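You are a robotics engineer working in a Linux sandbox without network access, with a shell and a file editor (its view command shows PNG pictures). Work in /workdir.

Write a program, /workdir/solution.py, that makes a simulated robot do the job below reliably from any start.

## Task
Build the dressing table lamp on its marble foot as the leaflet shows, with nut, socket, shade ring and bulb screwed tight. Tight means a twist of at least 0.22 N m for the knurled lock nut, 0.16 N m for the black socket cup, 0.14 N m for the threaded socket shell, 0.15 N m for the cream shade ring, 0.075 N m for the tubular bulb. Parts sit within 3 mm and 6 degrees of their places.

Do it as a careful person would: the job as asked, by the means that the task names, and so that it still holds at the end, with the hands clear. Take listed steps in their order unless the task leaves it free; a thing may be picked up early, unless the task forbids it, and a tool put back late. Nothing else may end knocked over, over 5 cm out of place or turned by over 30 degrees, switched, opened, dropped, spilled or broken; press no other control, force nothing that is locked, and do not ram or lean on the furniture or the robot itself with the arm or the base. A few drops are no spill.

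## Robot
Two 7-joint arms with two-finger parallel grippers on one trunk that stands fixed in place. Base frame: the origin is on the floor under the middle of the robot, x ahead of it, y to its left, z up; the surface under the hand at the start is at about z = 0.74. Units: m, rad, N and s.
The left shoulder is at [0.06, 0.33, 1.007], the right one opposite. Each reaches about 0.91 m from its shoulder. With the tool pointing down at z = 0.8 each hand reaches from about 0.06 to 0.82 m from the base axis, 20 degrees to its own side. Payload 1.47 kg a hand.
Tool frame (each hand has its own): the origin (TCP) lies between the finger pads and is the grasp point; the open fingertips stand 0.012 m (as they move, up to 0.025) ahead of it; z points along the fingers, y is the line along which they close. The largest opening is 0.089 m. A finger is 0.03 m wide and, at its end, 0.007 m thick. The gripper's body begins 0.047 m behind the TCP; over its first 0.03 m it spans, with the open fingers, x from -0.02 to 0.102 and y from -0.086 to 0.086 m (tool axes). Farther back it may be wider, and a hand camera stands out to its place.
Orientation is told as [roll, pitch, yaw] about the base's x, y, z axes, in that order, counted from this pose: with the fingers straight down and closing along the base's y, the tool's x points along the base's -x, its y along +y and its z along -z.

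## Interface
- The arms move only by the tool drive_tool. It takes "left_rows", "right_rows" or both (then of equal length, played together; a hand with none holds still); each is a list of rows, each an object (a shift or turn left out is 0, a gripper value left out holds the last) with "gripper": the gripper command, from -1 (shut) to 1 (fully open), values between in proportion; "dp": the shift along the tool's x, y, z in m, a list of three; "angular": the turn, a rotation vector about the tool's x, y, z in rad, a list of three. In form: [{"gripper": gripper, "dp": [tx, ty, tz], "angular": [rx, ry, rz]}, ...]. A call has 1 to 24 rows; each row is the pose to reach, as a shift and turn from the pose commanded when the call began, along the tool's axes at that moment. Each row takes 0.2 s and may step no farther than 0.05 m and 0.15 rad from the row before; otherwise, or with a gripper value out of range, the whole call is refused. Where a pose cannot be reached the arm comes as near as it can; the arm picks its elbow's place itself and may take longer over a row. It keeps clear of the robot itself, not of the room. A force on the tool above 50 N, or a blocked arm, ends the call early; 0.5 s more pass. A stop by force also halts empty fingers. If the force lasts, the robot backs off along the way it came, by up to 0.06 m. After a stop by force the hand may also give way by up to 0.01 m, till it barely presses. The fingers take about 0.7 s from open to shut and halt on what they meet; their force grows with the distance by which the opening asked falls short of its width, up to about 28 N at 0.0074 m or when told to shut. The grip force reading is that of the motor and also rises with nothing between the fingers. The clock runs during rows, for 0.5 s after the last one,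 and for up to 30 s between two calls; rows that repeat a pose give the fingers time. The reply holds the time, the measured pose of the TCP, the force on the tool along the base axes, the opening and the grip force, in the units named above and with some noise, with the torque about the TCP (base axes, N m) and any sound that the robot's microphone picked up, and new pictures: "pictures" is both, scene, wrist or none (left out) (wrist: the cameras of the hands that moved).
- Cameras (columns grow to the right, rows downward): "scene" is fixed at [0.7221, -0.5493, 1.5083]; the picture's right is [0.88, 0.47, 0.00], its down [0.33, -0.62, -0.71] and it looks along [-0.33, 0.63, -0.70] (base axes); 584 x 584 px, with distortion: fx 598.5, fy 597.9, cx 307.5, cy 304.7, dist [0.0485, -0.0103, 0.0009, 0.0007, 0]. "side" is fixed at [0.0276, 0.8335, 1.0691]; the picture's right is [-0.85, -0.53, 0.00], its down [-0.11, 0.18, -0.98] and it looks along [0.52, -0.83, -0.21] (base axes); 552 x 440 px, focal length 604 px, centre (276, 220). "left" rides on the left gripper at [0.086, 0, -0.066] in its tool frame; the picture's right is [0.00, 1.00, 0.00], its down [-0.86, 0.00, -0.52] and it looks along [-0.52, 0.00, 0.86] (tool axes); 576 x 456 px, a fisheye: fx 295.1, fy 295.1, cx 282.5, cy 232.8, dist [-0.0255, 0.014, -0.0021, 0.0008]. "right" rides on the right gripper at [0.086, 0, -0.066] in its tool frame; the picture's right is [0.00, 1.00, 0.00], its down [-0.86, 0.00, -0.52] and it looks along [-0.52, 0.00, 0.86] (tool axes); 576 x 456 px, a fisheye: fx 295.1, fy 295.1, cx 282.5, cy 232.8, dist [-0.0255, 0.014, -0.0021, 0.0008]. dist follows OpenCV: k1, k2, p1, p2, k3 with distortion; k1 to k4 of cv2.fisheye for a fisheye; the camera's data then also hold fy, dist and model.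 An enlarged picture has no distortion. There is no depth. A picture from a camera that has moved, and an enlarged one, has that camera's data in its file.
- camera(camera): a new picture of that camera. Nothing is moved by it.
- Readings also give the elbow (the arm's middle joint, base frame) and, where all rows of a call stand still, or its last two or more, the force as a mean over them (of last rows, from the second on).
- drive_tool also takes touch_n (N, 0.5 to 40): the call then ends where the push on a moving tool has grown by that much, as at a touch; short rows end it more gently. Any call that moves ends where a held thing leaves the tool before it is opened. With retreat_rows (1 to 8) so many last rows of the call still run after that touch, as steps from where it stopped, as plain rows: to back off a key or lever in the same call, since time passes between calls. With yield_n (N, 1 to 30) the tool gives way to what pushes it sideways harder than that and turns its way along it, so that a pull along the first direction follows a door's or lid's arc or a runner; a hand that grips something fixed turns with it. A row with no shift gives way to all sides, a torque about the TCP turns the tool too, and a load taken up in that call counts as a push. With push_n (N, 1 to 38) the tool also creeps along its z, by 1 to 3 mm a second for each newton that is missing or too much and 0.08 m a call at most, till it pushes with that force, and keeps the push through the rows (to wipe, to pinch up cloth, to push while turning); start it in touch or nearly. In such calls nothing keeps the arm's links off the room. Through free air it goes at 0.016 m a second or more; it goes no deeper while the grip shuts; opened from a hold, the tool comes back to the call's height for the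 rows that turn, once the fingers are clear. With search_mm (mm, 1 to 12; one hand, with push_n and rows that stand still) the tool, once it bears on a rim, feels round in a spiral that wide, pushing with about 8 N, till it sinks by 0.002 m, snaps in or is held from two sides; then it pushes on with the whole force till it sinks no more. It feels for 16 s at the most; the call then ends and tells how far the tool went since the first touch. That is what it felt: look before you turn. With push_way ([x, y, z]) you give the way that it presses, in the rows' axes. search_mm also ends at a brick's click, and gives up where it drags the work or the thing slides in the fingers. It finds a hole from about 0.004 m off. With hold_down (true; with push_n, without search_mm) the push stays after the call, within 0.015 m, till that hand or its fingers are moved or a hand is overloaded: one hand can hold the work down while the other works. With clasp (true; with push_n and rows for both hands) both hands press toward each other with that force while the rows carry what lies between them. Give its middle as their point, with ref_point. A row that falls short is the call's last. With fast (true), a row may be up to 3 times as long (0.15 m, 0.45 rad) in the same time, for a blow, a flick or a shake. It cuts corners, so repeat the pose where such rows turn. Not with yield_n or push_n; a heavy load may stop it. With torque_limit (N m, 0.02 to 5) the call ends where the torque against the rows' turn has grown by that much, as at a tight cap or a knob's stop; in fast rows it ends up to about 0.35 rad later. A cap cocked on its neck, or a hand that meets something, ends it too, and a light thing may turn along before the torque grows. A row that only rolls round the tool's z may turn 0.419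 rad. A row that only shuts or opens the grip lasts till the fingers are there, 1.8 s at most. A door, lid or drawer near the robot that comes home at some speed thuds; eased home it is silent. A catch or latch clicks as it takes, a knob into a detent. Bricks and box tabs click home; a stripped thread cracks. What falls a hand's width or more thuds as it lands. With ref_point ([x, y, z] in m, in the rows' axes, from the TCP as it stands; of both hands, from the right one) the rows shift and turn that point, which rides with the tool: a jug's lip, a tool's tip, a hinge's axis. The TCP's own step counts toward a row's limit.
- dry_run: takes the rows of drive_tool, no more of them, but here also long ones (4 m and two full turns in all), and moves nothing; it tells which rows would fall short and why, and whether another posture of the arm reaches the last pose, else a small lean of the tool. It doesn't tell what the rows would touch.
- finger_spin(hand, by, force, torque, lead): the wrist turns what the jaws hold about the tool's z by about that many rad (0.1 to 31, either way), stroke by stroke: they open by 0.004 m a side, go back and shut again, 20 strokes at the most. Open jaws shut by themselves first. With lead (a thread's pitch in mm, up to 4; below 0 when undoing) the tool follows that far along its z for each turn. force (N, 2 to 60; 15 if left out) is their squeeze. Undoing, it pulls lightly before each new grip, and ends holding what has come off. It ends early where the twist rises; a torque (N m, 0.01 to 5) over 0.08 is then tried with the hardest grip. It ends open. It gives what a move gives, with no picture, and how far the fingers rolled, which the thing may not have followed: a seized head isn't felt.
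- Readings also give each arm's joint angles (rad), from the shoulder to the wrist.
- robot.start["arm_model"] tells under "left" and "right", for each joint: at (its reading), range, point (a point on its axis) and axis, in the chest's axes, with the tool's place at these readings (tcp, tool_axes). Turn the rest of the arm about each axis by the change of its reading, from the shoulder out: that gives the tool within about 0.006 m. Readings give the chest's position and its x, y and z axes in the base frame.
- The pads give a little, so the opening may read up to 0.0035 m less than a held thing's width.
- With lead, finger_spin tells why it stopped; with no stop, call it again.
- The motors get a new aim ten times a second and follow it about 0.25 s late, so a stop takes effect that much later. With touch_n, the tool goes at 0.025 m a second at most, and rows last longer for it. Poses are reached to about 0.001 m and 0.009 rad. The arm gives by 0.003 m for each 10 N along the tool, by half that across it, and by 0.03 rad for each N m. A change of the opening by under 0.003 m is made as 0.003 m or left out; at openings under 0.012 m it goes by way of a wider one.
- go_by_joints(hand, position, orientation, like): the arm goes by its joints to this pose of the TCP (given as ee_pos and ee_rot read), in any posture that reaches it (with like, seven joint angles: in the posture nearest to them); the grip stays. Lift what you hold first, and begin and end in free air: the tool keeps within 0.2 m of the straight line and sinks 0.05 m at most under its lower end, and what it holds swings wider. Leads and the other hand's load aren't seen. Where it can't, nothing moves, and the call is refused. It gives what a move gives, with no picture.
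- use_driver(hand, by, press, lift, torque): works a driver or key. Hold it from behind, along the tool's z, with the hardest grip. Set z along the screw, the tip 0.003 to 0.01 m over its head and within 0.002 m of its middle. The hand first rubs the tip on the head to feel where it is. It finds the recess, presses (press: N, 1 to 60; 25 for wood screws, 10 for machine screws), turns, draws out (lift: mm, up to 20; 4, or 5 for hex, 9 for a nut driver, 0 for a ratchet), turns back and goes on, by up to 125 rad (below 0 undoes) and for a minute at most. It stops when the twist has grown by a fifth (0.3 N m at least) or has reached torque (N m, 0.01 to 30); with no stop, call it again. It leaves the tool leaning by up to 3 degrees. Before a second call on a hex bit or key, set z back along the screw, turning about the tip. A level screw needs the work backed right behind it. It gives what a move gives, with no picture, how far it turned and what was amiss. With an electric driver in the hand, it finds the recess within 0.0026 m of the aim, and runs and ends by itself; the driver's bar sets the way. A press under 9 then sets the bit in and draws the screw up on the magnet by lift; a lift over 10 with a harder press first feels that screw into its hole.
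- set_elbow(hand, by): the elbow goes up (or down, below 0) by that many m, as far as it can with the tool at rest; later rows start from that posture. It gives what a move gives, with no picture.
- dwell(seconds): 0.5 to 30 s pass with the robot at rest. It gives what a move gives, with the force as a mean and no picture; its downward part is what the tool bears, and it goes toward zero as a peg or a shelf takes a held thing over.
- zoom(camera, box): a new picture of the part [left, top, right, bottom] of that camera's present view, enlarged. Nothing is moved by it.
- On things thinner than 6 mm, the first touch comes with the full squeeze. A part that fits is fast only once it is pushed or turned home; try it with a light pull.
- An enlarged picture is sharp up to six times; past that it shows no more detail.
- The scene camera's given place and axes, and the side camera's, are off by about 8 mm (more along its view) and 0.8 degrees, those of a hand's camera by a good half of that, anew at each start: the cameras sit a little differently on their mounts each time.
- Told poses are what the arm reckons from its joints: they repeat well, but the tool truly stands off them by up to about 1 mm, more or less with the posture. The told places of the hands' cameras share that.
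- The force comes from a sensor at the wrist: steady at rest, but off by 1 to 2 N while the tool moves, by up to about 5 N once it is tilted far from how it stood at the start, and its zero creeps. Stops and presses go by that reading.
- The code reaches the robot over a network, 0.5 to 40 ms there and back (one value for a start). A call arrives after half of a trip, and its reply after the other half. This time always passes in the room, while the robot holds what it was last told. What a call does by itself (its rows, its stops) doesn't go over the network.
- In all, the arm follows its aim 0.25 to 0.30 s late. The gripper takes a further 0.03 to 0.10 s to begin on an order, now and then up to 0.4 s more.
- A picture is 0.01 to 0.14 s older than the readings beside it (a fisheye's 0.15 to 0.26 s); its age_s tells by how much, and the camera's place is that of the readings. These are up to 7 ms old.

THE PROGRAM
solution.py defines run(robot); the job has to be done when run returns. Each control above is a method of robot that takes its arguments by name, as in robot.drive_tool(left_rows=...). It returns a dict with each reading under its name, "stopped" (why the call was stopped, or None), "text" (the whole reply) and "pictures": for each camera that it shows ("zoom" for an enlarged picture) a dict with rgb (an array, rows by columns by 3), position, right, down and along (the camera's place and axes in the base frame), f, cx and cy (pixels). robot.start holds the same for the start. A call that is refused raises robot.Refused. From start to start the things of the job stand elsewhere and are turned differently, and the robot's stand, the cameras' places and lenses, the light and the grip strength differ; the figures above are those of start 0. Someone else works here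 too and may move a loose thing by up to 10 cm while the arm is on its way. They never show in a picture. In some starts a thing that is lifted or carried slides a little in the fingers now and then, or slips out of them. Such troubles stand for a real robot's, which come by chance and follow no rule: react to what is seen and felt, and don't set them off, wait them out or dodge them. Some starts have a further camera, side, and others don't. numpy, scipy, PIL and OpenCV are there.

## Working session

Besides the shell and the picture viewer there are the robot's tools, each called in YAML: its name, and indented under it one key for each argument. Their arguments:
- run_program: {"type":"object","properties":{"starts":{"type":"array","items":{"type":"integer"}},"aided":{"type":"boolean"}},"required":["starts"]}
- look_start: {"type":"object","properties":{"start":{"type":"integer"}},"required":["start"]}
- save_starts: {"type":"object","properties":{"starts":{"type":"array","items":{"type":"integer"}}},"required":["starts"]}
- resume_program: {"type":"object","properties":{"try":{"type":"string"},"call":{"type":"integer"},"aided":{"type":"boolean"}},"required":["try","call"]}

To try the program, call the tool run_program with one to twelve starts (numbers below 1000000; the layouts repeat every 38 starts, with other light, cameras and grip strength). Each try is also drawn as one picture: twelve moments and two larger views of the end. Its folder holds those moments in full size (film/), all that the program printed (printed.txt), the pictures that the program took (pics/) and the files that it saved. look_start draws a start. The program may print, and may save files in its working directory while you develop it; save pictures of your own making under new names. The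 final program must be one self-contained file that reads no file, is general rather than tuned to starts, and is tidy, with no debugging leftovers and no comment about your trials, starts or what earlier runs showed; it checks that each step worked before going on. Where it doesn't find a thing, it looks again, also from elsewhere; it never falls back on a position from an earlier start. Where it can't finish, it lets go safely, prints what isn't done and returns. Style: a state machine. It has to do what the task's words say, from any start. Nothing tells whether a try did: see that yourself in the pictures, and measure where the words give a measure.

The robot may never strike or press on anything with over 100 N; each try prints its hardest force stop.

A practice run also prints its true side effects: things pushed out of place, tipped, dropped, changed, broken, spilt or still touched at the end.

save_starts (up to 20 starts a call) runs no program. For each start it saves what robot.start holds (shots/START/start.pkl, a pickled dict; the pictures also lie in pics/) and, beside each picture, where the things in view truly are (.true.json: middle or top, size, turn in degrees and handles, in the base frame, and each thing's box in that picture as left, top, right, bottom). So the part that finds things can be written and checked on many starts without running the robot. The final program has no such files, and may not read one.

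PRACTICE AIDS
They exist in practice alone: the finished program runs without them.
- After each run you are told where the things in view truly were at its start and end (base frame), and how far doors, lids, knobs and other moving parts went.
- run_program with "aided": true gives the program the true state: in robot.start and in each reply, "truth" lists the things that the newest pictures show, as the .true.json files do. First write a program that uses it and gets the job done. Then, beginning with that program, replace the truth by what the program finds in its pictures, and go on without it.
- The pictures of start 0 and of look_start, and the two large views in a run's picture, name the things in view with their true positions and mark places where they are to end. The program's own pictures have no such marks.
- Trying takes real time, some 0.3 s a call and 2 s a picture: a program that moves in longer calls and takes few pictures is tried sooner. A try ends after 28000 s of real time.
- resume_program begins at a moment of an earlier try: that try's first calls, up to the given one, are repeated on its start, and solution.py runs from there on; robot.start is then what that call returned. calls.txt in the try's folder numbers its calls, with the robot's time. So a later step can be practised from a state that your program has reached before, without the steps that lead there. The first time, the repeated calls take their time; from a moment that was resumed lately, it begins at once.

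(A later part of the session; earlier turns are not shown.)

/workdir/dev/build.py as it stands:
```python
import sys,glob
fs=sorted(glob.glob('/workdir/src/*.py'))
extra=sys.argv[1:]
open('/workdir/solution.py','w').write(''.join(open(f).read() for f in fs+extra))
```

run_program:
  starts: [153,154,174,198,215,202]
  aided: true

```text
start 153: the program ran to its end; ended at 1359 s after 564 calls; force stops 0; side effects: none; picture: runs/027_start153/film.png
truly, at the start (base frame, m): brass plinth middle [0.424, 0.084, 0.755], turned -4.0 degrees; teal ceramic ball middle [0.623, 0.015, 0.767], turned -90.0 degrees; brass spacer middle [0.531, -0.023, 0.754], turned 112.0 degrees; walnut drum middle [0.65, 0.082, 0.758], turned -172.0 degrees; brass spacer middle [0.704, 0.048, 0.749], turned 3.0 degrees; pink ceramic bead middle [0.557, 0.048, 0.76], turned 151.0 degrees; porcelain core middle [0.683, -0.192, 0.769], turned 12.0 degrees; brass gallery dish middle [0.46, -0.447, 0.753], turned 162.0 degrees; amber glass chimney middle [0.744, -0.27, 0.763], turned 76.0 degrees; brass crown middle [0.677, -0.061, 0.763], turned -135.0 degrees; knurled lock nut middle [0.425, 0.013, 0.754], turned -173.0 degrees; black socket cup middle [0.338, -0.262, 0.752], turned -31.0 degrees; threaded socket shell middle [0.553, -0.353, 0.767], turned -30.0 degrees; cream shade ring middle [0.695, -0.435, 0.756], turned 12.0 degrees; tubular bulb middle [0.479, -0.38, 0.783], turned -145.0 degrees; marble lamp foot middle [0.543, -0.135, 0.825], turned -90.0 degrees
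truly, at the end (base frame, m): brass plinth middle [0.544, -0.135, 0.781], turned 41.0 degrees; teal ceramic ball middle [0.543, -0.135, 0.805], turned -90.0 degrees; brass spacer middle [0.544, -0.135, 0.828], turned 111.0 degrees; walnut drum middle [0.544, -0.135, 0.842], turned -113.0 degrees; brass spacer middle [0.544, -0.135, 0.856], turned -91.0 degrees; pink ceramic bead middle [0.544, -0.135, 0.872], turned 150.0 degrees; porcelain core middle [0.543, -0.135, 0.925], turned 5.0 degrees; brass gallery dish middle [0.543, -0.134, 0.928], turned -119.0 degrees; amber glass chimney middle [0.544, -0.134, 0.968], turned 2.0 degrees; brass crown middle [0.543, -0.135, 1.018], turned -120.0 degrees; knurled lock nut middle [0.543, -0.135, 0.888], turned 166.0 degrees; black socket cup middle [0.543, -0.135, 0.906], turned -80.0 degrees; threaded socket shell middle [0.543, -0.135, 0.931], turned -26.0 degrees; cream shade ring middle [0.543, -0.135, 0.935], turned -98.0 degrees; tubular bulb middle [0.543, -0.135, 0.964], turned -144.0 degrees
Trouble: stopped in row 5 (right hand): the held thing left the tool; the commanded pose is now the measured one.
Trouble: the gallery dish has slipped out of the fingers.
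The lamp is built.

start 154: the program ran to its end; ended at 1354 s after 552 calls; force stops 0; side effects: none; picture: runs/027_start154/film.png
truly, at the start (base frame, m): brass plinth middle [0.558, 0.119, 0.755], turned 21.0 degrees; teal ceramic ball middle [0.641, 0.13, 0.767], turned 65.0 degrees; brass spacer middle [0.62, 0.196, 0.754], turned -119.0 degrees; walnut drum middle [0.522, 0.207, 0.758], turned 89.0 degrees; brass spacer middle [0.419, 0.116, 0.754], turned 17.0 degrees; pink ceramic bead middle [0.346, 0.106, 0.76], turned 84.0 degrees; porcelain core middle [0.323, -0.222, 0.76], turned 151.0 degrees; brass gallery dish middle [0.359, -0.312, 0.754], turned 134.0 degrees; amber glass chimney middle [0.545, -0.175, 0.791], turned -113.0 degrees; brass crown middle [0.656, -0.03, 0.759], turned -145.0 degrees; knurled lock nut middle [0.378, 0.015, 0.754], turned -90.0 degrees; black socket cup middle [0.284, -0.064, 0.752], turned -121.0 degrees; threaded socket shell middle [0.602, -0.372, 0.758], turned 175.0 degrees; cream shade ring middle [0.666, -0.202, 0.749], turned -116.0 degrees; tubular bulb middle [0.605, -0.314, 0.783], turned -118.0 degrees; marble lamp foot middle [0.493, -0.035, 0.825], turned -90.0 degrees
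truly, at the end (base frame, m): brass plinth middle [0.493, -0.034, 0.781], turned 124.0 degrees; teal ceramic ball middle [0.493, -0.035, 0.805], turned 64.0 degrees; brass spacer middle [0.493, -0.035, 0.828], turned -119.0 degrees; walnut drum middle [0.493, -0.035, 0.842], turned 89.0 degrees; brass spacer middle [0.493, -0.035, 0.856], turned 15.0 degrees; pink ceramic bead middle [0.493, -0.035, 0.872], turned 82.0 degrees; porcelain core middle [0.493, -0.035, 0.925], turned 142.0 degrees; brass gallery dish middle [0.493, -0.035, 0.928], turned 123.0 degrees; amber glass chimney middle [0.493, -0.034, 0.968], turned -113.0 degrees; brass crown middle [0.493, -0.035, 1.018], turned 157.0 degrees; knurled lock nut middle [0.493, -0.035, 0.888], turned -112.0 degrees; black socket cup middle [0.493, -0.035, 0.906], turned 57.0 degrees; threaded socket shell middle [0.493, -0.035, 0.931], turned 168.0 degrees; cream shade ring middle [0.493, -0.035, 0.935], turned -131.0 degrees; tubular bulb middle [0.493, -0.035, 0.964], turned -129.0 degrees
Trouble: the brass plinth is not where it was.
Trouble: the socket cup is not where it was.
Trouble: the socket cup is hard to come by.
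The lamp is built.

start 174: the program ran to its end; ended at 1393 s after 566 calls; force stops 0; side effects: none; picture: runs/027_start174/film.png
truly, at the start (base frame, m): brass plinth middle [0.526, 0.267, 0.755], turned -6.0 degrees; teal ceramic ball middle [0.453, 0.167, 0.767], turned 76.0 degrees; brass spacer middle [0.528, 0.172, 0.754], turned 86.0 degrees; walnut drum middle [0.608, 0.229, 0.754], turned -65.0 degrees; brass spacer middle [0.289, 0.161, 0.752], turned 99.0 degrees; pink ceramic bead middle [0.586, 0.135, 0.76], turned 173.0 degrees; porcelain core middle [0.555, -0.01, 0.769], turned 155.0 degrees; brass gallery dish middle [0.342, -0.144, 0.754], turned 97.0 degrees; amber glass chimney middle [0.648, -0.1, 0.763], turned 92.0 degrees; brass crown middle [0.558, 0.045, 0.763], turned -90.0 degrees; knurled lock nut middle [0.289, 0.244, 0.752], turned 164.0 degrees; black socket cup middle [0.657, -0.017, 0.752], turned 90.0 degrees; threaded socket shell middle [0.478, -0.186, 0.767], turned -96.0 degrees; cream shade ring middle [0.585, -0.289, 0.757], turned -161.0 degrees; tubular bulb middle [0.497, -0.313, 0.774], turned 12.0 degrees; marble lamp foot middle [0.443, 0.015, 0.825], turned -90.0 degrees
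truly, at the end (base frame, m): brass plinth middle [0.443, 0.015, 0.781], turned -8.0 degrees; teal ceramic ball middle [0.443, 0.015, 0.805], turned 76.0 degrees; brass spacer middle [0.443, 0.015, 0.828], turned 85.0 degrees; walnut drum middle [0.444, 0.015, 0.842], turned -74.0 degrees; brass spacer middle [0.444, 0.015, 0.856], turned -49.0 degrees; pink ceramic bead middle [0.443, 0.015, 0.872], turned 171.0 degrees; porcelain core middle [0.443, 0.015, 0.925], turned 110.0 degrees; brass gallery dish middle [0.444, 0.015, 0.928], turned 86.0 degrees; amber glass chimney middle [0.443, 0.016, 0.968], turned 4.0 degrees; brass crown middle [0.444, 0.015, 1.018], turned -90.0 degrees; knurled lock nut middle [0.443, 0.015, 0.888], turned -64.0 degrees; black socket cup middle [0.443, 0.015, 0.906], turned 115.0 degrees; threaded socket shell middle [0.443, 0.015, 0.931], turned -99.0 degrees; cream shade ring middle [0.443, 0.015, 0.935], turned -61.0 degrees; tubular bulb middle [0.443, 0.015, 0.964], turned 0.0 degrees; yellow t-shirt middle [0.6, -0.528, 0.775], its own corners (two of the hem, then the upper outer ends) [[0.574, -0.486, 0.741], [0.611, -0.525, 0.741], [0.573, -0.641, 0.741], [0.564, -0.558, 0.741]], the middle of its top edge [0.579, -0.56, 0.798], 16% lying open
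The lamp is built.

start 198: the program ran to its end; ended at 1228 s after 504 calls; force stops 0; side effects: none; picture: runs/027_start198/film.png
truly, at the start (base frame, m): brass plinth middle [0.311, 0.245, 0.755], turned 107.0 degrees; teal ceramic ball middle [0.539, 0.216, 0.767], turned -134.0 degrees; brass spacer middle [0.287, 0.106, 0.751], turned 59.0 degrees; walnut drum middle [0.4, 0.167, 0.758], turned -93.0 degrees; brass spacer middle [0.451, 0.231, 0.754], turned 86.0 degrees; pink ceramic bead middle [0.606, 0.114, 0.756], turned 20.0 degrees; porcelain core middle [0.542, -0.047, 0.769], turned -88.0 degrees; brass gallery dish middle [0.539, -0.155, 0.754], turned 180.0 degrees; amber glass chimney middle [0.457, -0.11, 0.791], turned -179.0 degrees; brass crown middle [0.579, 0.019, 0.763], turned 2.0 degrees; knurled lock nut middle [0.324, 0.044, 0.754], turned -19.0 degrees; black socket cup middle [0.605, -0.055, 0.752], turned -12.0 degrees; threaded socket shell middle [0.633, -0.187, 0.758], turned -67.0 degrees; cream shade ring middle [0.471, -0.225, 0.758], turned 150.0 degrees; tubular bulb middle [0.33, -0.147, 0.783], turned -116.0 degrees; marble lamp foot middle [0.443, 0.015, 0.825], turned -90.0 degrees
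truly, at the end (base frame, m): brass plinth middle [0.444, 0.016, 0.781], turned 91.0 degrees; teal ceramic ball middle [0.444, 0.016, 0.805], turned -134.0 degrees; brass spacer middle [0.444, 0.016, 0.856], turned 111.0 degrees; walnut drum middle [0.444, 0.015, 0.842], turned -99.0 degrees; brass spacer middle [0.444, 0.015, 0.828], turned 85.0 degrees; pink ceramic bead middle [0.444, 0.015, 0.872], turned 131.0 degrees; porcelain core middle [0.443, 0.015, 0.925], turned -59.0 degrees; brass gallery dish middle [0.444, 0.015, 0.928], turned 172.0 degrees; amber glass chimney middle [0.444, 0.015, 0.968], turned -179.0 degrees; brass crown middle [0.444, 0.015, 1.018], turned 2.0 degrees; knurled lock nut middle [0.443, 0.015, 0.888], turned -34.0 degrees; black socket cup middle [0.443, 0.015, 0.906], turned 126.0 degrees; threaded socket shell middle [0.443, 0.015, 0.931], turned -71.0 degrees; cream shade ring middle [0.443, 0.015, 0.935], turned 138.0 degrees; tubular bulb middle [0.443, 0.015, 0.964], turned -118.0 degrees; yellow t-shirt middle [0.6, -0.528, 0.775], its own corners (two of the hem, then the upper outer ends) [[0.574, -0.486, 0.741], [0.611, -0.525, 0.741], [0.573, -0.641, 0.741], [0.564, -0.558, 0.741]], the middle of its top edge [0.579, -0.56, 0.798], 16% lying open
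Trouble: the socket cup has slid in the fingers.
The lamp is built.

start 215: the program ran to its end; ended at 1183 s after 487 calls; force stops 0; side effects: none; picture: runs/027_start215/film.png
truly, at the start (base frame, m): brass plinth middle [0.395, 0.32, 0.755], turned 114.0 degrees; teal ceramic ball middle [0.703, 0.227, 0.764], turned 129.0 degrees; brass spacer middle [0.47, 0.238, 0.754], turned 99.0 degrees; walnut drum middle [0.587, 0.196, 0.758], turned 122.0 degrees; brass spacer middle [0.397, 0.21, 0.754], turned 19.0 degrees; pink ceramic bead middle [0.517, 0.187, 0.76], turned -70.0 degrees; porcelain core middle [0.405, 0.01, 0.769], turned -115.0 degrees; brass gallery dish middle [0.511, -0.158, 0.754], turned 14.0 degrees; amber glass chimney middle [0.398, -0.158, 0.791], turned 54.0 degrees; brass crown middle [0.666, 0.097, 0.763], turned 24.0 degrees; knurled lock nut middle [0.398, 0.105, 0.754], turned 1.0 degrees; black socket cup middle [0.656, -0.074, 0.761], turned -18.0 degrees; threaded socket shell middle [0.687, -0.224, 0.767], turned -128.0 degrees; cream shade ring middle [0.675, -0.158, 0.758], turned 133.0 degrees; tubular bulb middle [0.592, -0.26, 0.774], turned 137.0 degrees; marble lamp foot middle [0.543, 0.065, 0.825], turned -90.0 degrees
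truly, at the end (base frame, m): brass plinth middle [0.543, 0.064, 0.781], turned 142.0 degrees; teal ceramic ball middle [0.543, 0.064, 0.805], turned 132.0 degrees; brass spacer middle [0.543, 0.065, 0.828], turned 168.0 degrees; walnut drum middle [0.543, 0.065, 0.842], turned 131.0 degrees; brass spacer middle [0.543, 0.065, 0.856], turned 81.0 degrees; pink ceramic bead middle [0.543, 0.065, 0.872], turned -71.0 degrees; porcelain core middle [0.543, 0.065, 0.925], turned -109.0 degrees; brass gallery dish middle [0.543, 0.065, 0.928], turned 11.0 degrees; amber glass chimney middle [0.543, 0.065, 0.968], turned 54.0 degrees; brass crown middle [0.544, 0.065, 1.018], turned 39.0 degrees; knurled lock nut middle [0.543, 0.065, 0.888], turned -14.0 degrees; black socket cup middle [0.543, 0.065, 0.906], turned -14.0 degrees; threaded socket shell middle [0.543, 0.065, 0.931], turned -131.0 degrees; cream shade ring middle [0.543, 0.065, 0.935], turned 122.0 degrees; tubular bulb middle [0.543, 0.065, 0.964], turned 130.0 degrees
Trouble: the brass spacer is not where it was.
Trouble: the brass spacer has slipped out of the fingers.
The lamp is built.

start 202: the program ran to its end; ended at 1229 s after 480 calls; force stops 0; side effects: none; picture: runs/027_start202/film.png
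truly, at the start (base frame, m): brass plinth middle [0.293, 0.205, 0.755], turned -90.0 degrees; teal ceramic ball middle [0.436, 0.132, 0.767], turned 11.0 degrees; brass spacer middle [0.237, 0.148, 0.751], turned -72.0 degrees; walnut drum middle [0.42, 0.208, 0.758], turned -137.0 degrees; brass spacer middle [0.509, 0.001, 0.754], turned 29.0 degrees; pink ceramic bead middle [0.308, 0.086, 0.76], turned 126.0 degrees; porcelain core middle [0.38, -0.15, 0.769], turned 138.0 degrees; brass gallery dish middle [0.554, -0.251, 0.751], turned -17.0 degrees; amber glass chimney middle [0.535, -0.063, 0.791], turned 134.0 degrees; brass crown middle [0.55, 0.157, 0.761], turned -30.0 degrees; knurled lock nut middle [0.369, 0.108, 0.754], turned -94.0 degrees; black socket cup middle [0.224, -0.029, 0.752], turned 80.0 degrees; threaded socket shell middle [0.41, -0.294, 0.767], turned 18.0 degrees; cream shade ring middle [0.272, -0.353, 0.756], turned -7.0 degrees; tubular bulb middle [0.472, -0.247, 0.783], turned 105.0 degrees; marble lamp foot middle [0.393, -0.035, 0.825], turned -90.0 degrees
truly, at the end (base frame, m): brass plinth middle [0.393, -0.035, 0.781], turned -91.0 degrees; teal ceramic ball middle [0.393, -0.035, 0.805], turned 11.0 degrees; brass spacer middle [0.394, -0.035, 0.856], turned 22.0 degrees; walnut drum middle [0.393, -0.035, 0.842], turned -137.0 degrees; brass spacer middle [0.393, -0.035, 0.828], turned 28.0 degrees; pink ceramic bead middle [0.394, -0.035, 0.872], turned 126.0 degrees; porcelain core middle [0.393, -0.035, 0.925], turned 166.0 degrees; brass gallery dish middle [0.394, -0.034, 0.928], turned 63.0 degrees; amber glass chimney middle [0.394, -0.035, 0.968], turned 135.0 degrees; brass crown middle [0.393, -0.036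, 1.018], turned -9.0 degrees; knurled lock nut middle [0.393, -0.035, 0.888], turned -111.0 degrees; black socket cup middle [0.393, -0.035, 0.906], turned 80.0 degrees; threaded socket shell middle [0.393, -0.035, 0.931], turned 17.0 degrees; cream shade ring middle [0.393, -0.035, 0.935], turned -62.0 degrees; tubular bulb middle [0.393, -0.035, 0.964], turned 101.0 degrees; yellow t-shirt middle [0.55, -0.578, 0.775], its own corners (two of the hem, then the upper outer ends) [[0.523, -0.536, 0.741], [0.56, -0.576, 0.741], [0.523, -0.691, 0.741], [0.514, -0.608, 0.741]], the middle of its top edge [0.529, -0.61, 0.798], 16% lying open
The lamp is built.
```

```bash
cd /workdir; python3 dev/build.py; cmp solution.py data/solution_025.py && echo "plain restored"; cat dev/tr.sh; echo; echo "=== 215"; grep -n "^#" runs/027_start215/log.txt | grep -v "found\|missing" | awk '/spacer|TROUBLE/' | cut -c1-230 | head -60
```

```text
plain restored
#!/bin/bash
# tr.sh glob pattern before after
for d in runs/$1; do sed 's/ p=/ /g; s/ax=\[-\?0.0, -\?0.0, -\?1.0\]//g; s/drive_tool/dt/; s/go_by_joints/gj/; s/ t[0-9.]* [0-9.]*+[0-9.]* / /; s/ \[\(-\?[0-9.]*,\)\{6\}-\?[0-9.]*\]//; s/{.touch_n.: \([0-9]*\)}/T\1/' $d/log.txt | grep -v ' zoom ' | grep -B$3 -A$4 -- "$2" | cut -c1-${5:-190} | sed "s/^/${d##*start}: /"; done

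=== 215
205:# ===== CHOOSE brass spacer troubles 0
206:# ===== APPROACH brass spacer troubles 0
213:# examine spacer p=[470.3, 239.1, 754.0] ax=[0.0, 0.0, 1.0] m=0.78 -> None ERR [26.3, 69.1, -0.0] tilt 0/0 yaw 96.0
214:# !!!!! TROUBLE the brass spacer is not where it was
215:# ===== CHOOSE brass spacer troubles 1
216:# ===== SURVEY brass spacer troubles 1
229:# ===== CHOOSE brass spacer troubles 1
230:# ===== APPROACH brass spacer troubles 1
236:# examine spacer p=[439.1, 158.0, 754.0] ax=[0.0, 0.0, 1.0] m=0.72 -> spacer p=[438.8, 158.1, 754.0] ax=[0.0, 0.0, 1.0] m=0.90 ERR [-0.2, 1.1, 0.0] tilt 0/0 yaw 96.0
237:# ===== PICK brass spacer troubles 1
242:# ===== ALIGN brass spacer troubles 1
247:# load spacer p=[9.4, 0.0, 23.7] ax=[-0.523, 0.0, -0.853] m=0.00 -> spacer p=[8.6, 0.6, 23.8] ax=[-0.523, -0.027, -0.852] m=0.91 ERR [-0.1, 0.2, 0.5] tilt 1/2 yaw 170.0
250:# ===== PUT_ON brass spacer troubles 1
257:# ===== CHECK brass spacer troubles 1
260:# lamp spacer p=[543.4, 66.0, 828.0] ax=[0.0, 0.0, 1.0] m=0.91 -> spacer p=[542.6, 66.2, 828.0] ax=[0.0, 0.0, 1.0] m=0.78 ERR [-0.4, 1.2, -0.0] tilt 0/0 yaw 169.0
293:# ===== CHOOSE brass spacer troubles 0
294:# ===== APPROACH brass spacer troubles 0
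301:# examine spacer p=[397.2, 211.1, 754.0] ax=[0.0, 0.0, 1.0] m=0.72 -> spacer p=[396.3, 211.1, 754.0] ax=[0.0, 0.0, 1.0] m=0.86 ERR [-0.7, 1.1, -0.0] tilt 0/0 yaw 19.0
302:# ===== PICK brass spacer troubles 0
307:# ===== ALIGN brass spacer troubles 0
309:# !!!!! TROUBLE the brass spacer has slipped out of the fingers
310:# ===== RECOVER brass spacer troubles 1
313:# ===== INSPECT brass spacer troubles 1
318:# lamp spacer p=[542.4, 66.0, 856.0] ax=[0.0, 0.0, 1.0] m=0.00 -> spacer p=[534.9, 66.7, 856.0] ax=[0.0, -0.0, 1.0] m=0.41 ERR [-8.1, 1.7, 28.0] tilt 0/0 yaw 169.0
327:# ===== CHOOSE brass spacer troubles 1
328:# ===== SURVEY brass spacer troubles 1
336:# ===== CHOOSE brass spacer troubles 1
337:# ===== APPROACH brass spacer troubles 1
345:# examine spacer p=[378.8, 208.4, 745.0] ax=[0.0, 0.0, 1.0] m=0.83 -> spacer p=[377.6, 206.7, 745.1] ax=[0.0, 0.0, 1.0] m=0.78 ERR [-0.4, -0.3, 0.1] tilt 0/0 yaw 7.0
346:# ===== PICK brass spacer troubles 1
351:# ===== ALIGN brass spacer troubles 1
356:# load spacer p=[3.0, 0.0, 21.4] ax=[0.0, 0.0, -1.0] m=0.00 -> spacer p=[2.0, 0.7, 21.4] ax=[-0.0, -0.0, -1.0] m=0.89 ERR [-0.4, -0.3, -0.2] tilt 0/0 yaw 81.0
359:# ===== PUT_ON brass spacer troubles 1
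365:# ===== CHECK brass spacer troubles 1
368:# lamp spacer p=[542.0, 64.8, 856.0] ax=[0.0, 0.0, 1.0] m=0.89 -> spacer p=[542.9, 65.0, 856.0] ax=[-0.0, -0.0, 1.0] m=0.76 ERR [-0.1, -0.0, -0.0] tilt 0/0 yaw 81.0
```

```bash
cd /workdir; for s in 154 153; do echo "=== $s"; grep -n "^#" runs/027_start$s/log.txt | grep -v "missing" | awk '/cup|TROUBLE/ || /grasp/' | sed -n '1,200p' | awk '/socket cup troubles/{f=1} f' | cut -c1-250 | head -52; done
```

```text
=== 154
394:# ===== CHOOSE socket cup troubles 0
395:# ===== APPROACH socket cup troubles 0
396:# grasp right [ 0.2917 -0.0622  0.7694] [3.1416 0.3708 0.    ] firm 5.6 open 48 down [0.3591 0.233  0.7732] [ 3.6866 -1.2     0.    ]
404:# examine cup p=[283.5, -62.2, 751.9] ax=[-0.0, -0.0, -1.0] m=0.64 spin=63.5 -> cup p=[284.7, -63.7, 751.9] ax=[-0.0, -0.0, -1.0] m=0.66 spin=-0.0 ERR [0.7, 0.3, -0.1] tilt 180/180 yaw -121.0
405:# ===== PICK socket cup troubles 0
410:# ===== SET_DOWN socket cup troubles 0
415:# load cup p=[-1.7, 0.0, 18.8] ax=[0.362, 0.0, 0.932] m=0.00 spin=0.1 -> cup p=[-1.0, 1.2, 19.2] ax=[0.364, -0.003, 0.932] m=0.69 spin=84.1 ERR [1.1, -1.1, 0.6] tilt 90/90 yaw -59.0
421:# ===== CHOOSE socket cup troubles 0
422:# ===== APPROACH socket cup troubles 0
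423:# grasp left [0.385  0.2473 0.779 ] [ 3.6848  0.3725 -0.    ] firm 8.2 open 48 down [0.3778 0.2556 0.7731] [ 1.2976 -1.2     0.    ]
431:# examine cup p=[374.6, 241.1, 765.0] ax=[0.856, 0.517, -0.002] m=0.69 spin=-58.9 -> cup p=[394.9, 254.7, 760.8] ax=[-0.0, -0.0, -1.0] m=0.58 spin=34.1 ERR [-1.1, 0.7, -0.2] tilt 180/180 yaw -96.0
432:# ===== CHOOSE socket cup troubles 0
433:# ===== APPROACH socket cup troubles 0
434:# grasp left [0.4022 0.2589 0.7787] [3.6652 0.3708 0.    ] firm 5.1 open 48 down [0.3788 0.2593 0.7734] [ 1.2976 -1.2     0.    ]
439:# examine cup p=[394.9, 254.7, 760.8] ax=[-0.0, -0.0, -1.0] m=0.58 spin=34.1 -> nut p=[378.3, 243.8, 754.0] ax=[0.0, 0.0, 1.0] m=0.70 ERR [-114.7, 278.8, -134.0] tilt 0/0 yaw -112.0
440:# !!!!! TROUBLE the socket cup is not where it was
441:# ===== CHOOSE socket cup troubles 1
442:# ===== SURVEY socket cup troubles 1
451:# found cup p=[395.2, 254.9, 761.0] ax=[-0.0, -0.0, -1.0] m=0.62 spin=-164.9 ERR [-0.8, 0.9, -0.0] tilt 180/180 yaw -96.0
453:# ===== CHOOSE socket cup troubles 1
454:# ===== APPROACH socket cup troubles 1
455:# grasp left [0.4076 0.2621 0.7748] [ 0.5236 -1.0708  0.    ] firm 6.1 open 48 down [0.5937 0.2417 0.7793] [2.9777 0.5    0.    ]
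460:# examine cup p=[395.2, 254.9, 761.0] ax=[-0.0, -0.0, -1.0] m=0.62 spin=-164.9 -> cup p=[395.0, 255.0, 760.8] ax=[-0.0, -0.0, -1.0] m=0.74 spin=-17.6 ERR [-1.0, 1.0, -0.2] tilt 180/180 yaw -96.0
461:# ===== PICK socket cup troubles 1
466:# ===== SET_DOWN socket cup troubles 1
471:# load cup p=[-5.4, -0.0, 19.5] ax=[-0.878, 0.0, 0.479] m=0.00 spin=-113.6 -> cup p=[-7.3, -0.6, 19.7] ax=[-0.878, -0.007, 0.478] m=0.68 spin=-98.6 ERR [-1.2, 0.9, -0.1] tilt 90/90 yaw 81.0
477:# ===== CHOOSE socket cup troubles 1
478:# ===== APPROACH socket cup troubles 1
479:# grasp right [0.5603 0.2485 0.7755] [ 2.97   -1.0707  0.    ] firm 5.7 open 48 down [0.57   0.2408 0.7792] [6.5942 0.5    0.    ]
486:# examine cup p=[578.2, 245.4, 765.0] ax=[-0.985, 0.171, 0.0] m=0.68 spin=80.2 -> cup p=[579.6, 239.9, 764.9] ax=[-0.987, 0.162, -0.009] m=0.75 spin=81.9 ERR [0.6, -0.1, -0.1] tilt 90/90 yaw 81.0
487:# ===== PICK socket cup troubles 1
492:# ===== SET_DOWN socket cup troubles 1
499:# load cup p=[-0.5, 0.0, 20.3] ax=[-0.479, 0.0, -0.878] m=0.00 spin=-23.7 -> cup p=[-2.1, -0.5, 20.6] ax=[-0.479, -0.001, -0.878] m=0.78 spin=-24.2 ERR [1.1, 0.4, -0.4] tilt 0/0 yaw -50.0
504:# ===== CHOOSE socket cup troubles 1
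505:# ===== APPROACH socket cup troubles 1
506:# !!!!! TROUBLE the socket cup is hard to come by
507:# ===== RECOVER socket cup troubles 2
509:# ===== CHOOSE socket cup troubles 2
510:# ===== APPROACH socket cup troubles 2
511:# grasp left [0.5799 0.2439 0.7821] [ 3.1416 -0.      0.    ] firm 5.7 open 48
518:# examine cup p=[579.9, 243.9, 761.0] ax=[0.0, 0.0, 1.0] m=0.78 spin=-140.7 -> cup p=[577.3, 244.4, 761.0] ax=[0.0, 0.0, 1.0] m=0.73 spin=39.8 ERR [-1.7, 0.4, 0.0] tilt 0/0 yaw -50.0
519:# ===== PICK socket cup troubles 2
524:# ===== ALIGN socket cup troubles 2
529:# load cup p=[-0.1, -0.0, 20.6] ax=[0.0, 0.0, -1.0] m=0.00 spin=-39.9 -> cup p=[1.6, -0.6, 20.5] ax=[0.001, -0.0, -1.0] m=0.71 spin=-40.0 ERR [-0.5, 1.0, 0.1] tilt 0/0 yaw 54.0
532:# ===== PUT_ON socket cup troubles 2
537:# ===== SCREW socket cup troubles 2
540:# ===== CHECK socket cup troubles 2
543:# lamp cup p=[492.6, -34.2, 906.0] ax=[0.0, 0.0, 1.0] m=0.71 spin=144.1 -> cup p=[491.1, -34.0, 906.0] ax=[0.0, -0.0, 1.0] m=0.81 spin=157.7 ERR [-0.9, 1.0, -1.0] tilt 0/0 yaw 68.0
546:# grasp right [ 0.327  -0.2214  0.7787] [3.1984 0.3182 0.1281] firm 8.7 open 37 down [0.5338 0.186  0.7874] [5.536 0.25  0.   ]
557:# grasp left [ 0.324  -0.2224  0.7804] [ 3.1416 -0.      0.    ] firm 8.7 open 37
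578:# lamp cup p=[491.3, -33.9, 906.0] ax=[0.0, -0.0, 1.0] m=0.81 spin=157.7 -> cup p=[491.3, -34.2, 906.0] ax=[0.0, -0.0, 1.0] m=0.80 spin=157.9 ERR [-0.7, 0.8, -1.0] tilt 0/0 yaw 68.0
590:# grasp right [ 0.5947 -0.3741  0.7773] [ 3.6652 -0.      0.    ] firm 8.5 open 42
=== 153
380:# ===== CHOOSE socket cup troubles 0
381:# ===== APPROACH socket cup troubles 0
382:# grasp right [ 0.346  -0.2569  0.7694] [3.6652 0.3708 0.    ] firm 5.6 open 48 down [0.4079 0.1334 0.7732] [ 3.5298 -1.2     0.    ]
388:# examine cup p=[338.9, -261.0, 752.0] ax=[-0.0, -0.0, -1.0] m=0.63 spin=-40.8 -> cup p=[338.4, -260.7, 751.9] ax=[-0.0, -0.0, -1.0] m=0.71 spin=30.2 ERR [0.4, 1.3, -0.1] tilt 180/180 yaw -31.0
389:# ===== PICK socket cup troubles 0
394:# ===== SET_DOWN socket cup troubles 0
399:# load cup p=[-1.8, 0.0, 18.8] ax=[0.362, 0.0, 0.932] m=0.00 spin=-0.2 -> cup p=[-2.4, -0.9, 17.5] ax=[0.311, 0.012, 0.95] m=0.73 spin=7.0 ERR [0.1, 0.7, -0.9] tilt 93/94 yaw -66.0
405:# ===== CHOOSE socket cup troubles 0
406:# ===== APPROACH socket cup troubles 0
407:# grasp left [0.4354 0.145  0.7788] [ 3.5157  0.5243 -0.    ] firm 7.2 open 48 down [0.412  0.1323 0.7747] [ 3.7077 -1.1     0.    ]
415:# examine cup p=[421.9, 139.7, 765.3] ax=[0.93, 0.365, -0.053] m=0.73 spin=-44.5 -> cup p=[421.2, 138.0, 765.2] ax=[0.928, 0.37, -0.051] m=0.74 spin=106.7 ERR [-0.8, -1.0, 0.2] tilt 93/95 yaw -66.0
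416:# ===== PICK socket cup troubles 0
421:# ===== SET_DOWN socket cup troubles 0
426:# load cup p=[-6.1, 0.0, 18.7] ax=[0.891, 0.0, -0.454] m=0.00 spin=-128.1 -> cup p=[-5.2, 0.9, 18.7] ax=[0.892, -0.002, -0.452] m=0.78 spin=-129.9 ERR [-0.1, -1.3, 0.1] tilt 0/3 yaw -86.0
431:# ===== CHOOSE socket cup troubles 0
432:# ===== APPROACH socket cup troubles 0
433:# grasp right [0.4236 0.1398 0.7821] [ 3.1416 -0.      0.    ] firm 5.7 open 48
440:# examine cup p=[423.6, 139.8, 761.0] ax=[0.0, 0.0, 1.0] m=0.78 spin=-176.1 -> cup p=[423.2, 141.4, 761.0] ax=[0.0, 0.0, 1.0] m=0.63 spin=6.1 ERR [0.2, 1.4, -0.0] tilt 0/0 yaw -86.0
441:# ===== PICK socket cup troubles 0
446:# ===== ALIGN socket cup troubles 0
451:# load cup p=[0.5, 0.0, 20.4] ax=[0.0, 0.0, -1.0] m=0.00 spin=-6.2 -> cup p=[0.3, -0.7, 20.6] ax=[0.001, 0.0, -1.0] m=0.69 spin=-4.9 ERR [-0.7, 1.2, -0.3] tilt 0/0 yaw -85.0
454:# ===== PUT_ON socket cup troubles 0
459:# ===== SCREW socket cup troubles 0
464:# ===== CHECK socket cup troubles 0
467:# lamp cup p=[542.8, -134.8, 906.0] ax=[0.0, 0.0, 1.0] m=0.69 spin=4.8 -> cup p=[542.9, -133.9, 906.0] ax=[0.0, 0.0, 1.0] m=0.78 spin=10.0 ERR [-0.1, 1.1, 0.0] tilt 0/0 yaw -80.0
470:# grasp right [ 0.6825 -0.192   0.7895] [ 3.4034 -0.      0.    ] firm 8.7 open 37
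489:# lamp cup p=[542.7, -134.1, 906.0] ax=[0.0, 0.0, 1.0] m=0.78 spin=10.0 -> cup p=[543.0, -134.0, 906.0] ax=[0.0, 0.0, 1.0] m=0.83 spin=9.5 ERR [-0.0, 1.0, 0.0] tilt 0/0 yaw -80.0
501:# grasp right [ 0.5531 -0.3531  0.7863] [ 3.4034 -0.      0.    ] firm 8.7 open 42
537:# grasp right [ 0.4608 -0.452   0.7707] [ 4.7164 -0.3241  0.    ] firm 4.8 open 72 down [0.434  0.13   0.7721] [4.0297 0.     0.    ]
548:# !!!!! TROUBLE stopped in row 5 (right hand): the held thing left the tool; the commanded pose is now the measured one
551:# !!!!! TROUBLE the gallery dish has slipped out of the fingers
582:# grasp right [ 0.4603 -0.4522  0.7708] [ 4.7153 -0.3375  0.    ] firm 4.8 open 72 down [0.434  0.13   0.7721] [4.0297 0.     0.    ]
605:# grasp right [0.4339 0.1301 0.7721] [ 3.927 -0.     0.   ] firm 4.8 open 72
635:# grasp right [ 0.7021 -0.438   0.7739] [5.8614 0.0166 0.    ] firm 8.2 open 56 down [0.4255 0.1374 0.7783] [4.0487 0.38   0.    ]
659:# grasp right [0.4268 0.1386 0.7834] [ 3.927 -0.     0.   ] firm 4.6 open 56
694:# grasp right [ 0.4797 -0.3788  0.8084] [ 3.927 -0.     0.   ] firm 8.6 open 38
728:# grasp right [ 0.7197 -0.2641  0.7742] [ 6.0383  0.3667 -0.    ] firm 8.6 open 64 down [0.4472 0.1024 0.815 ] [ 3.9821 -1.2     0.    ]
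756:# grasp right [0.4545 0.1108 0.8224] [ 3.927 -0.     0.   ] firm 8.6 open 64
788:# grasp left [ 0.6762 -0.0634  0.7922] [4.7124 0.3    0.    ] firm 4.4 open 30
```

```bash
cd /workdir
cmp solution.py data/solution_025.py && echo plain; python3 dev/unused.py; grep -nE "open\(|pickle|truth|import |imwrite|\bos\.|sys\." solution.py; echo "--- comments:"; grep -n "#" solution.py | cut -c1-140; echo "--- words:"; grep -niE "trial|earlier|start [0-9]|debug|todo|layout|practice" solution.py; grep -n "print(" solution.py; sed -n 1,22p solution.py
```

```text
plain
undefined set() long []
8:import re
9:from copy import copy
10:from dataclasses import dataclass, field, replace
11:from enum import Enum, auto
12:from functools import cached_property, lru_cache
13:from itertools import islice, product
15:import cv2
16:import numpy as np
17:from scipy import ndimage
18:from scipy.spatial.transform import Rotation
--- comments:
36:# ---------------------------------------------------------------- geometry
163:# ---------------------------------------------------------------- shapes of the things
469:# ---------------------------------------------------------------- fitting shapes to edges
561:# ---------------------------------------------------------------- the table seen from above
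666:# ---------------------------------------------------------------- telling things apart
675:# Ranges, as middle and spread, of a material's hue and of its lightness against its surroundings.
821:# ---------------------------------------------------------------- the arms
1169:# ---------------------------------------------------------------- what stands where
1366:# ---------------------------------------------------------------- planning
1650:# ---------------------------------------------------------------- looking closely
1673:    # The round foot tells little of a roll about the tool's z: only half of that is believed.
1751:# ---------------------------------------------------------------- the job
--- words:
1810:            print("Not done:", ", ".join(step.shape.name for step in self.to_do))
1812:            print("The lamp is built.")
1815:        print(f"Trouble: {trouble}.")
"""Builds the dressing table lamp with two arms and their hand cameras.

The parts are known by their outlines, which are fitted to the edges in the hands' pictures. Both
cameras are first calibrated on the marble foot. Then each part is taken in the leaflet's order,
stood up on the mat if it lies askew, measured in the hand, put on, screwed tight if it has a
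thread, and looked at in its place. The state machine is the class Job, at the end.
"""
import re
from copy import copy
from dataclasses import dataclass, field, replace
from enum import Enum, auto
from functools import cached_property, lru_cache
from itertools import islice, product

import cv2
import numpy as np
from scipy import ndimage
from scipy.spatial.transform import Rotation

UP = np.array([0.0, 0.0, 1.0])
TOOL_DOWN = np.diag([-1.0, 1.0, -1.0])
FULL_GAP = 0.089
```

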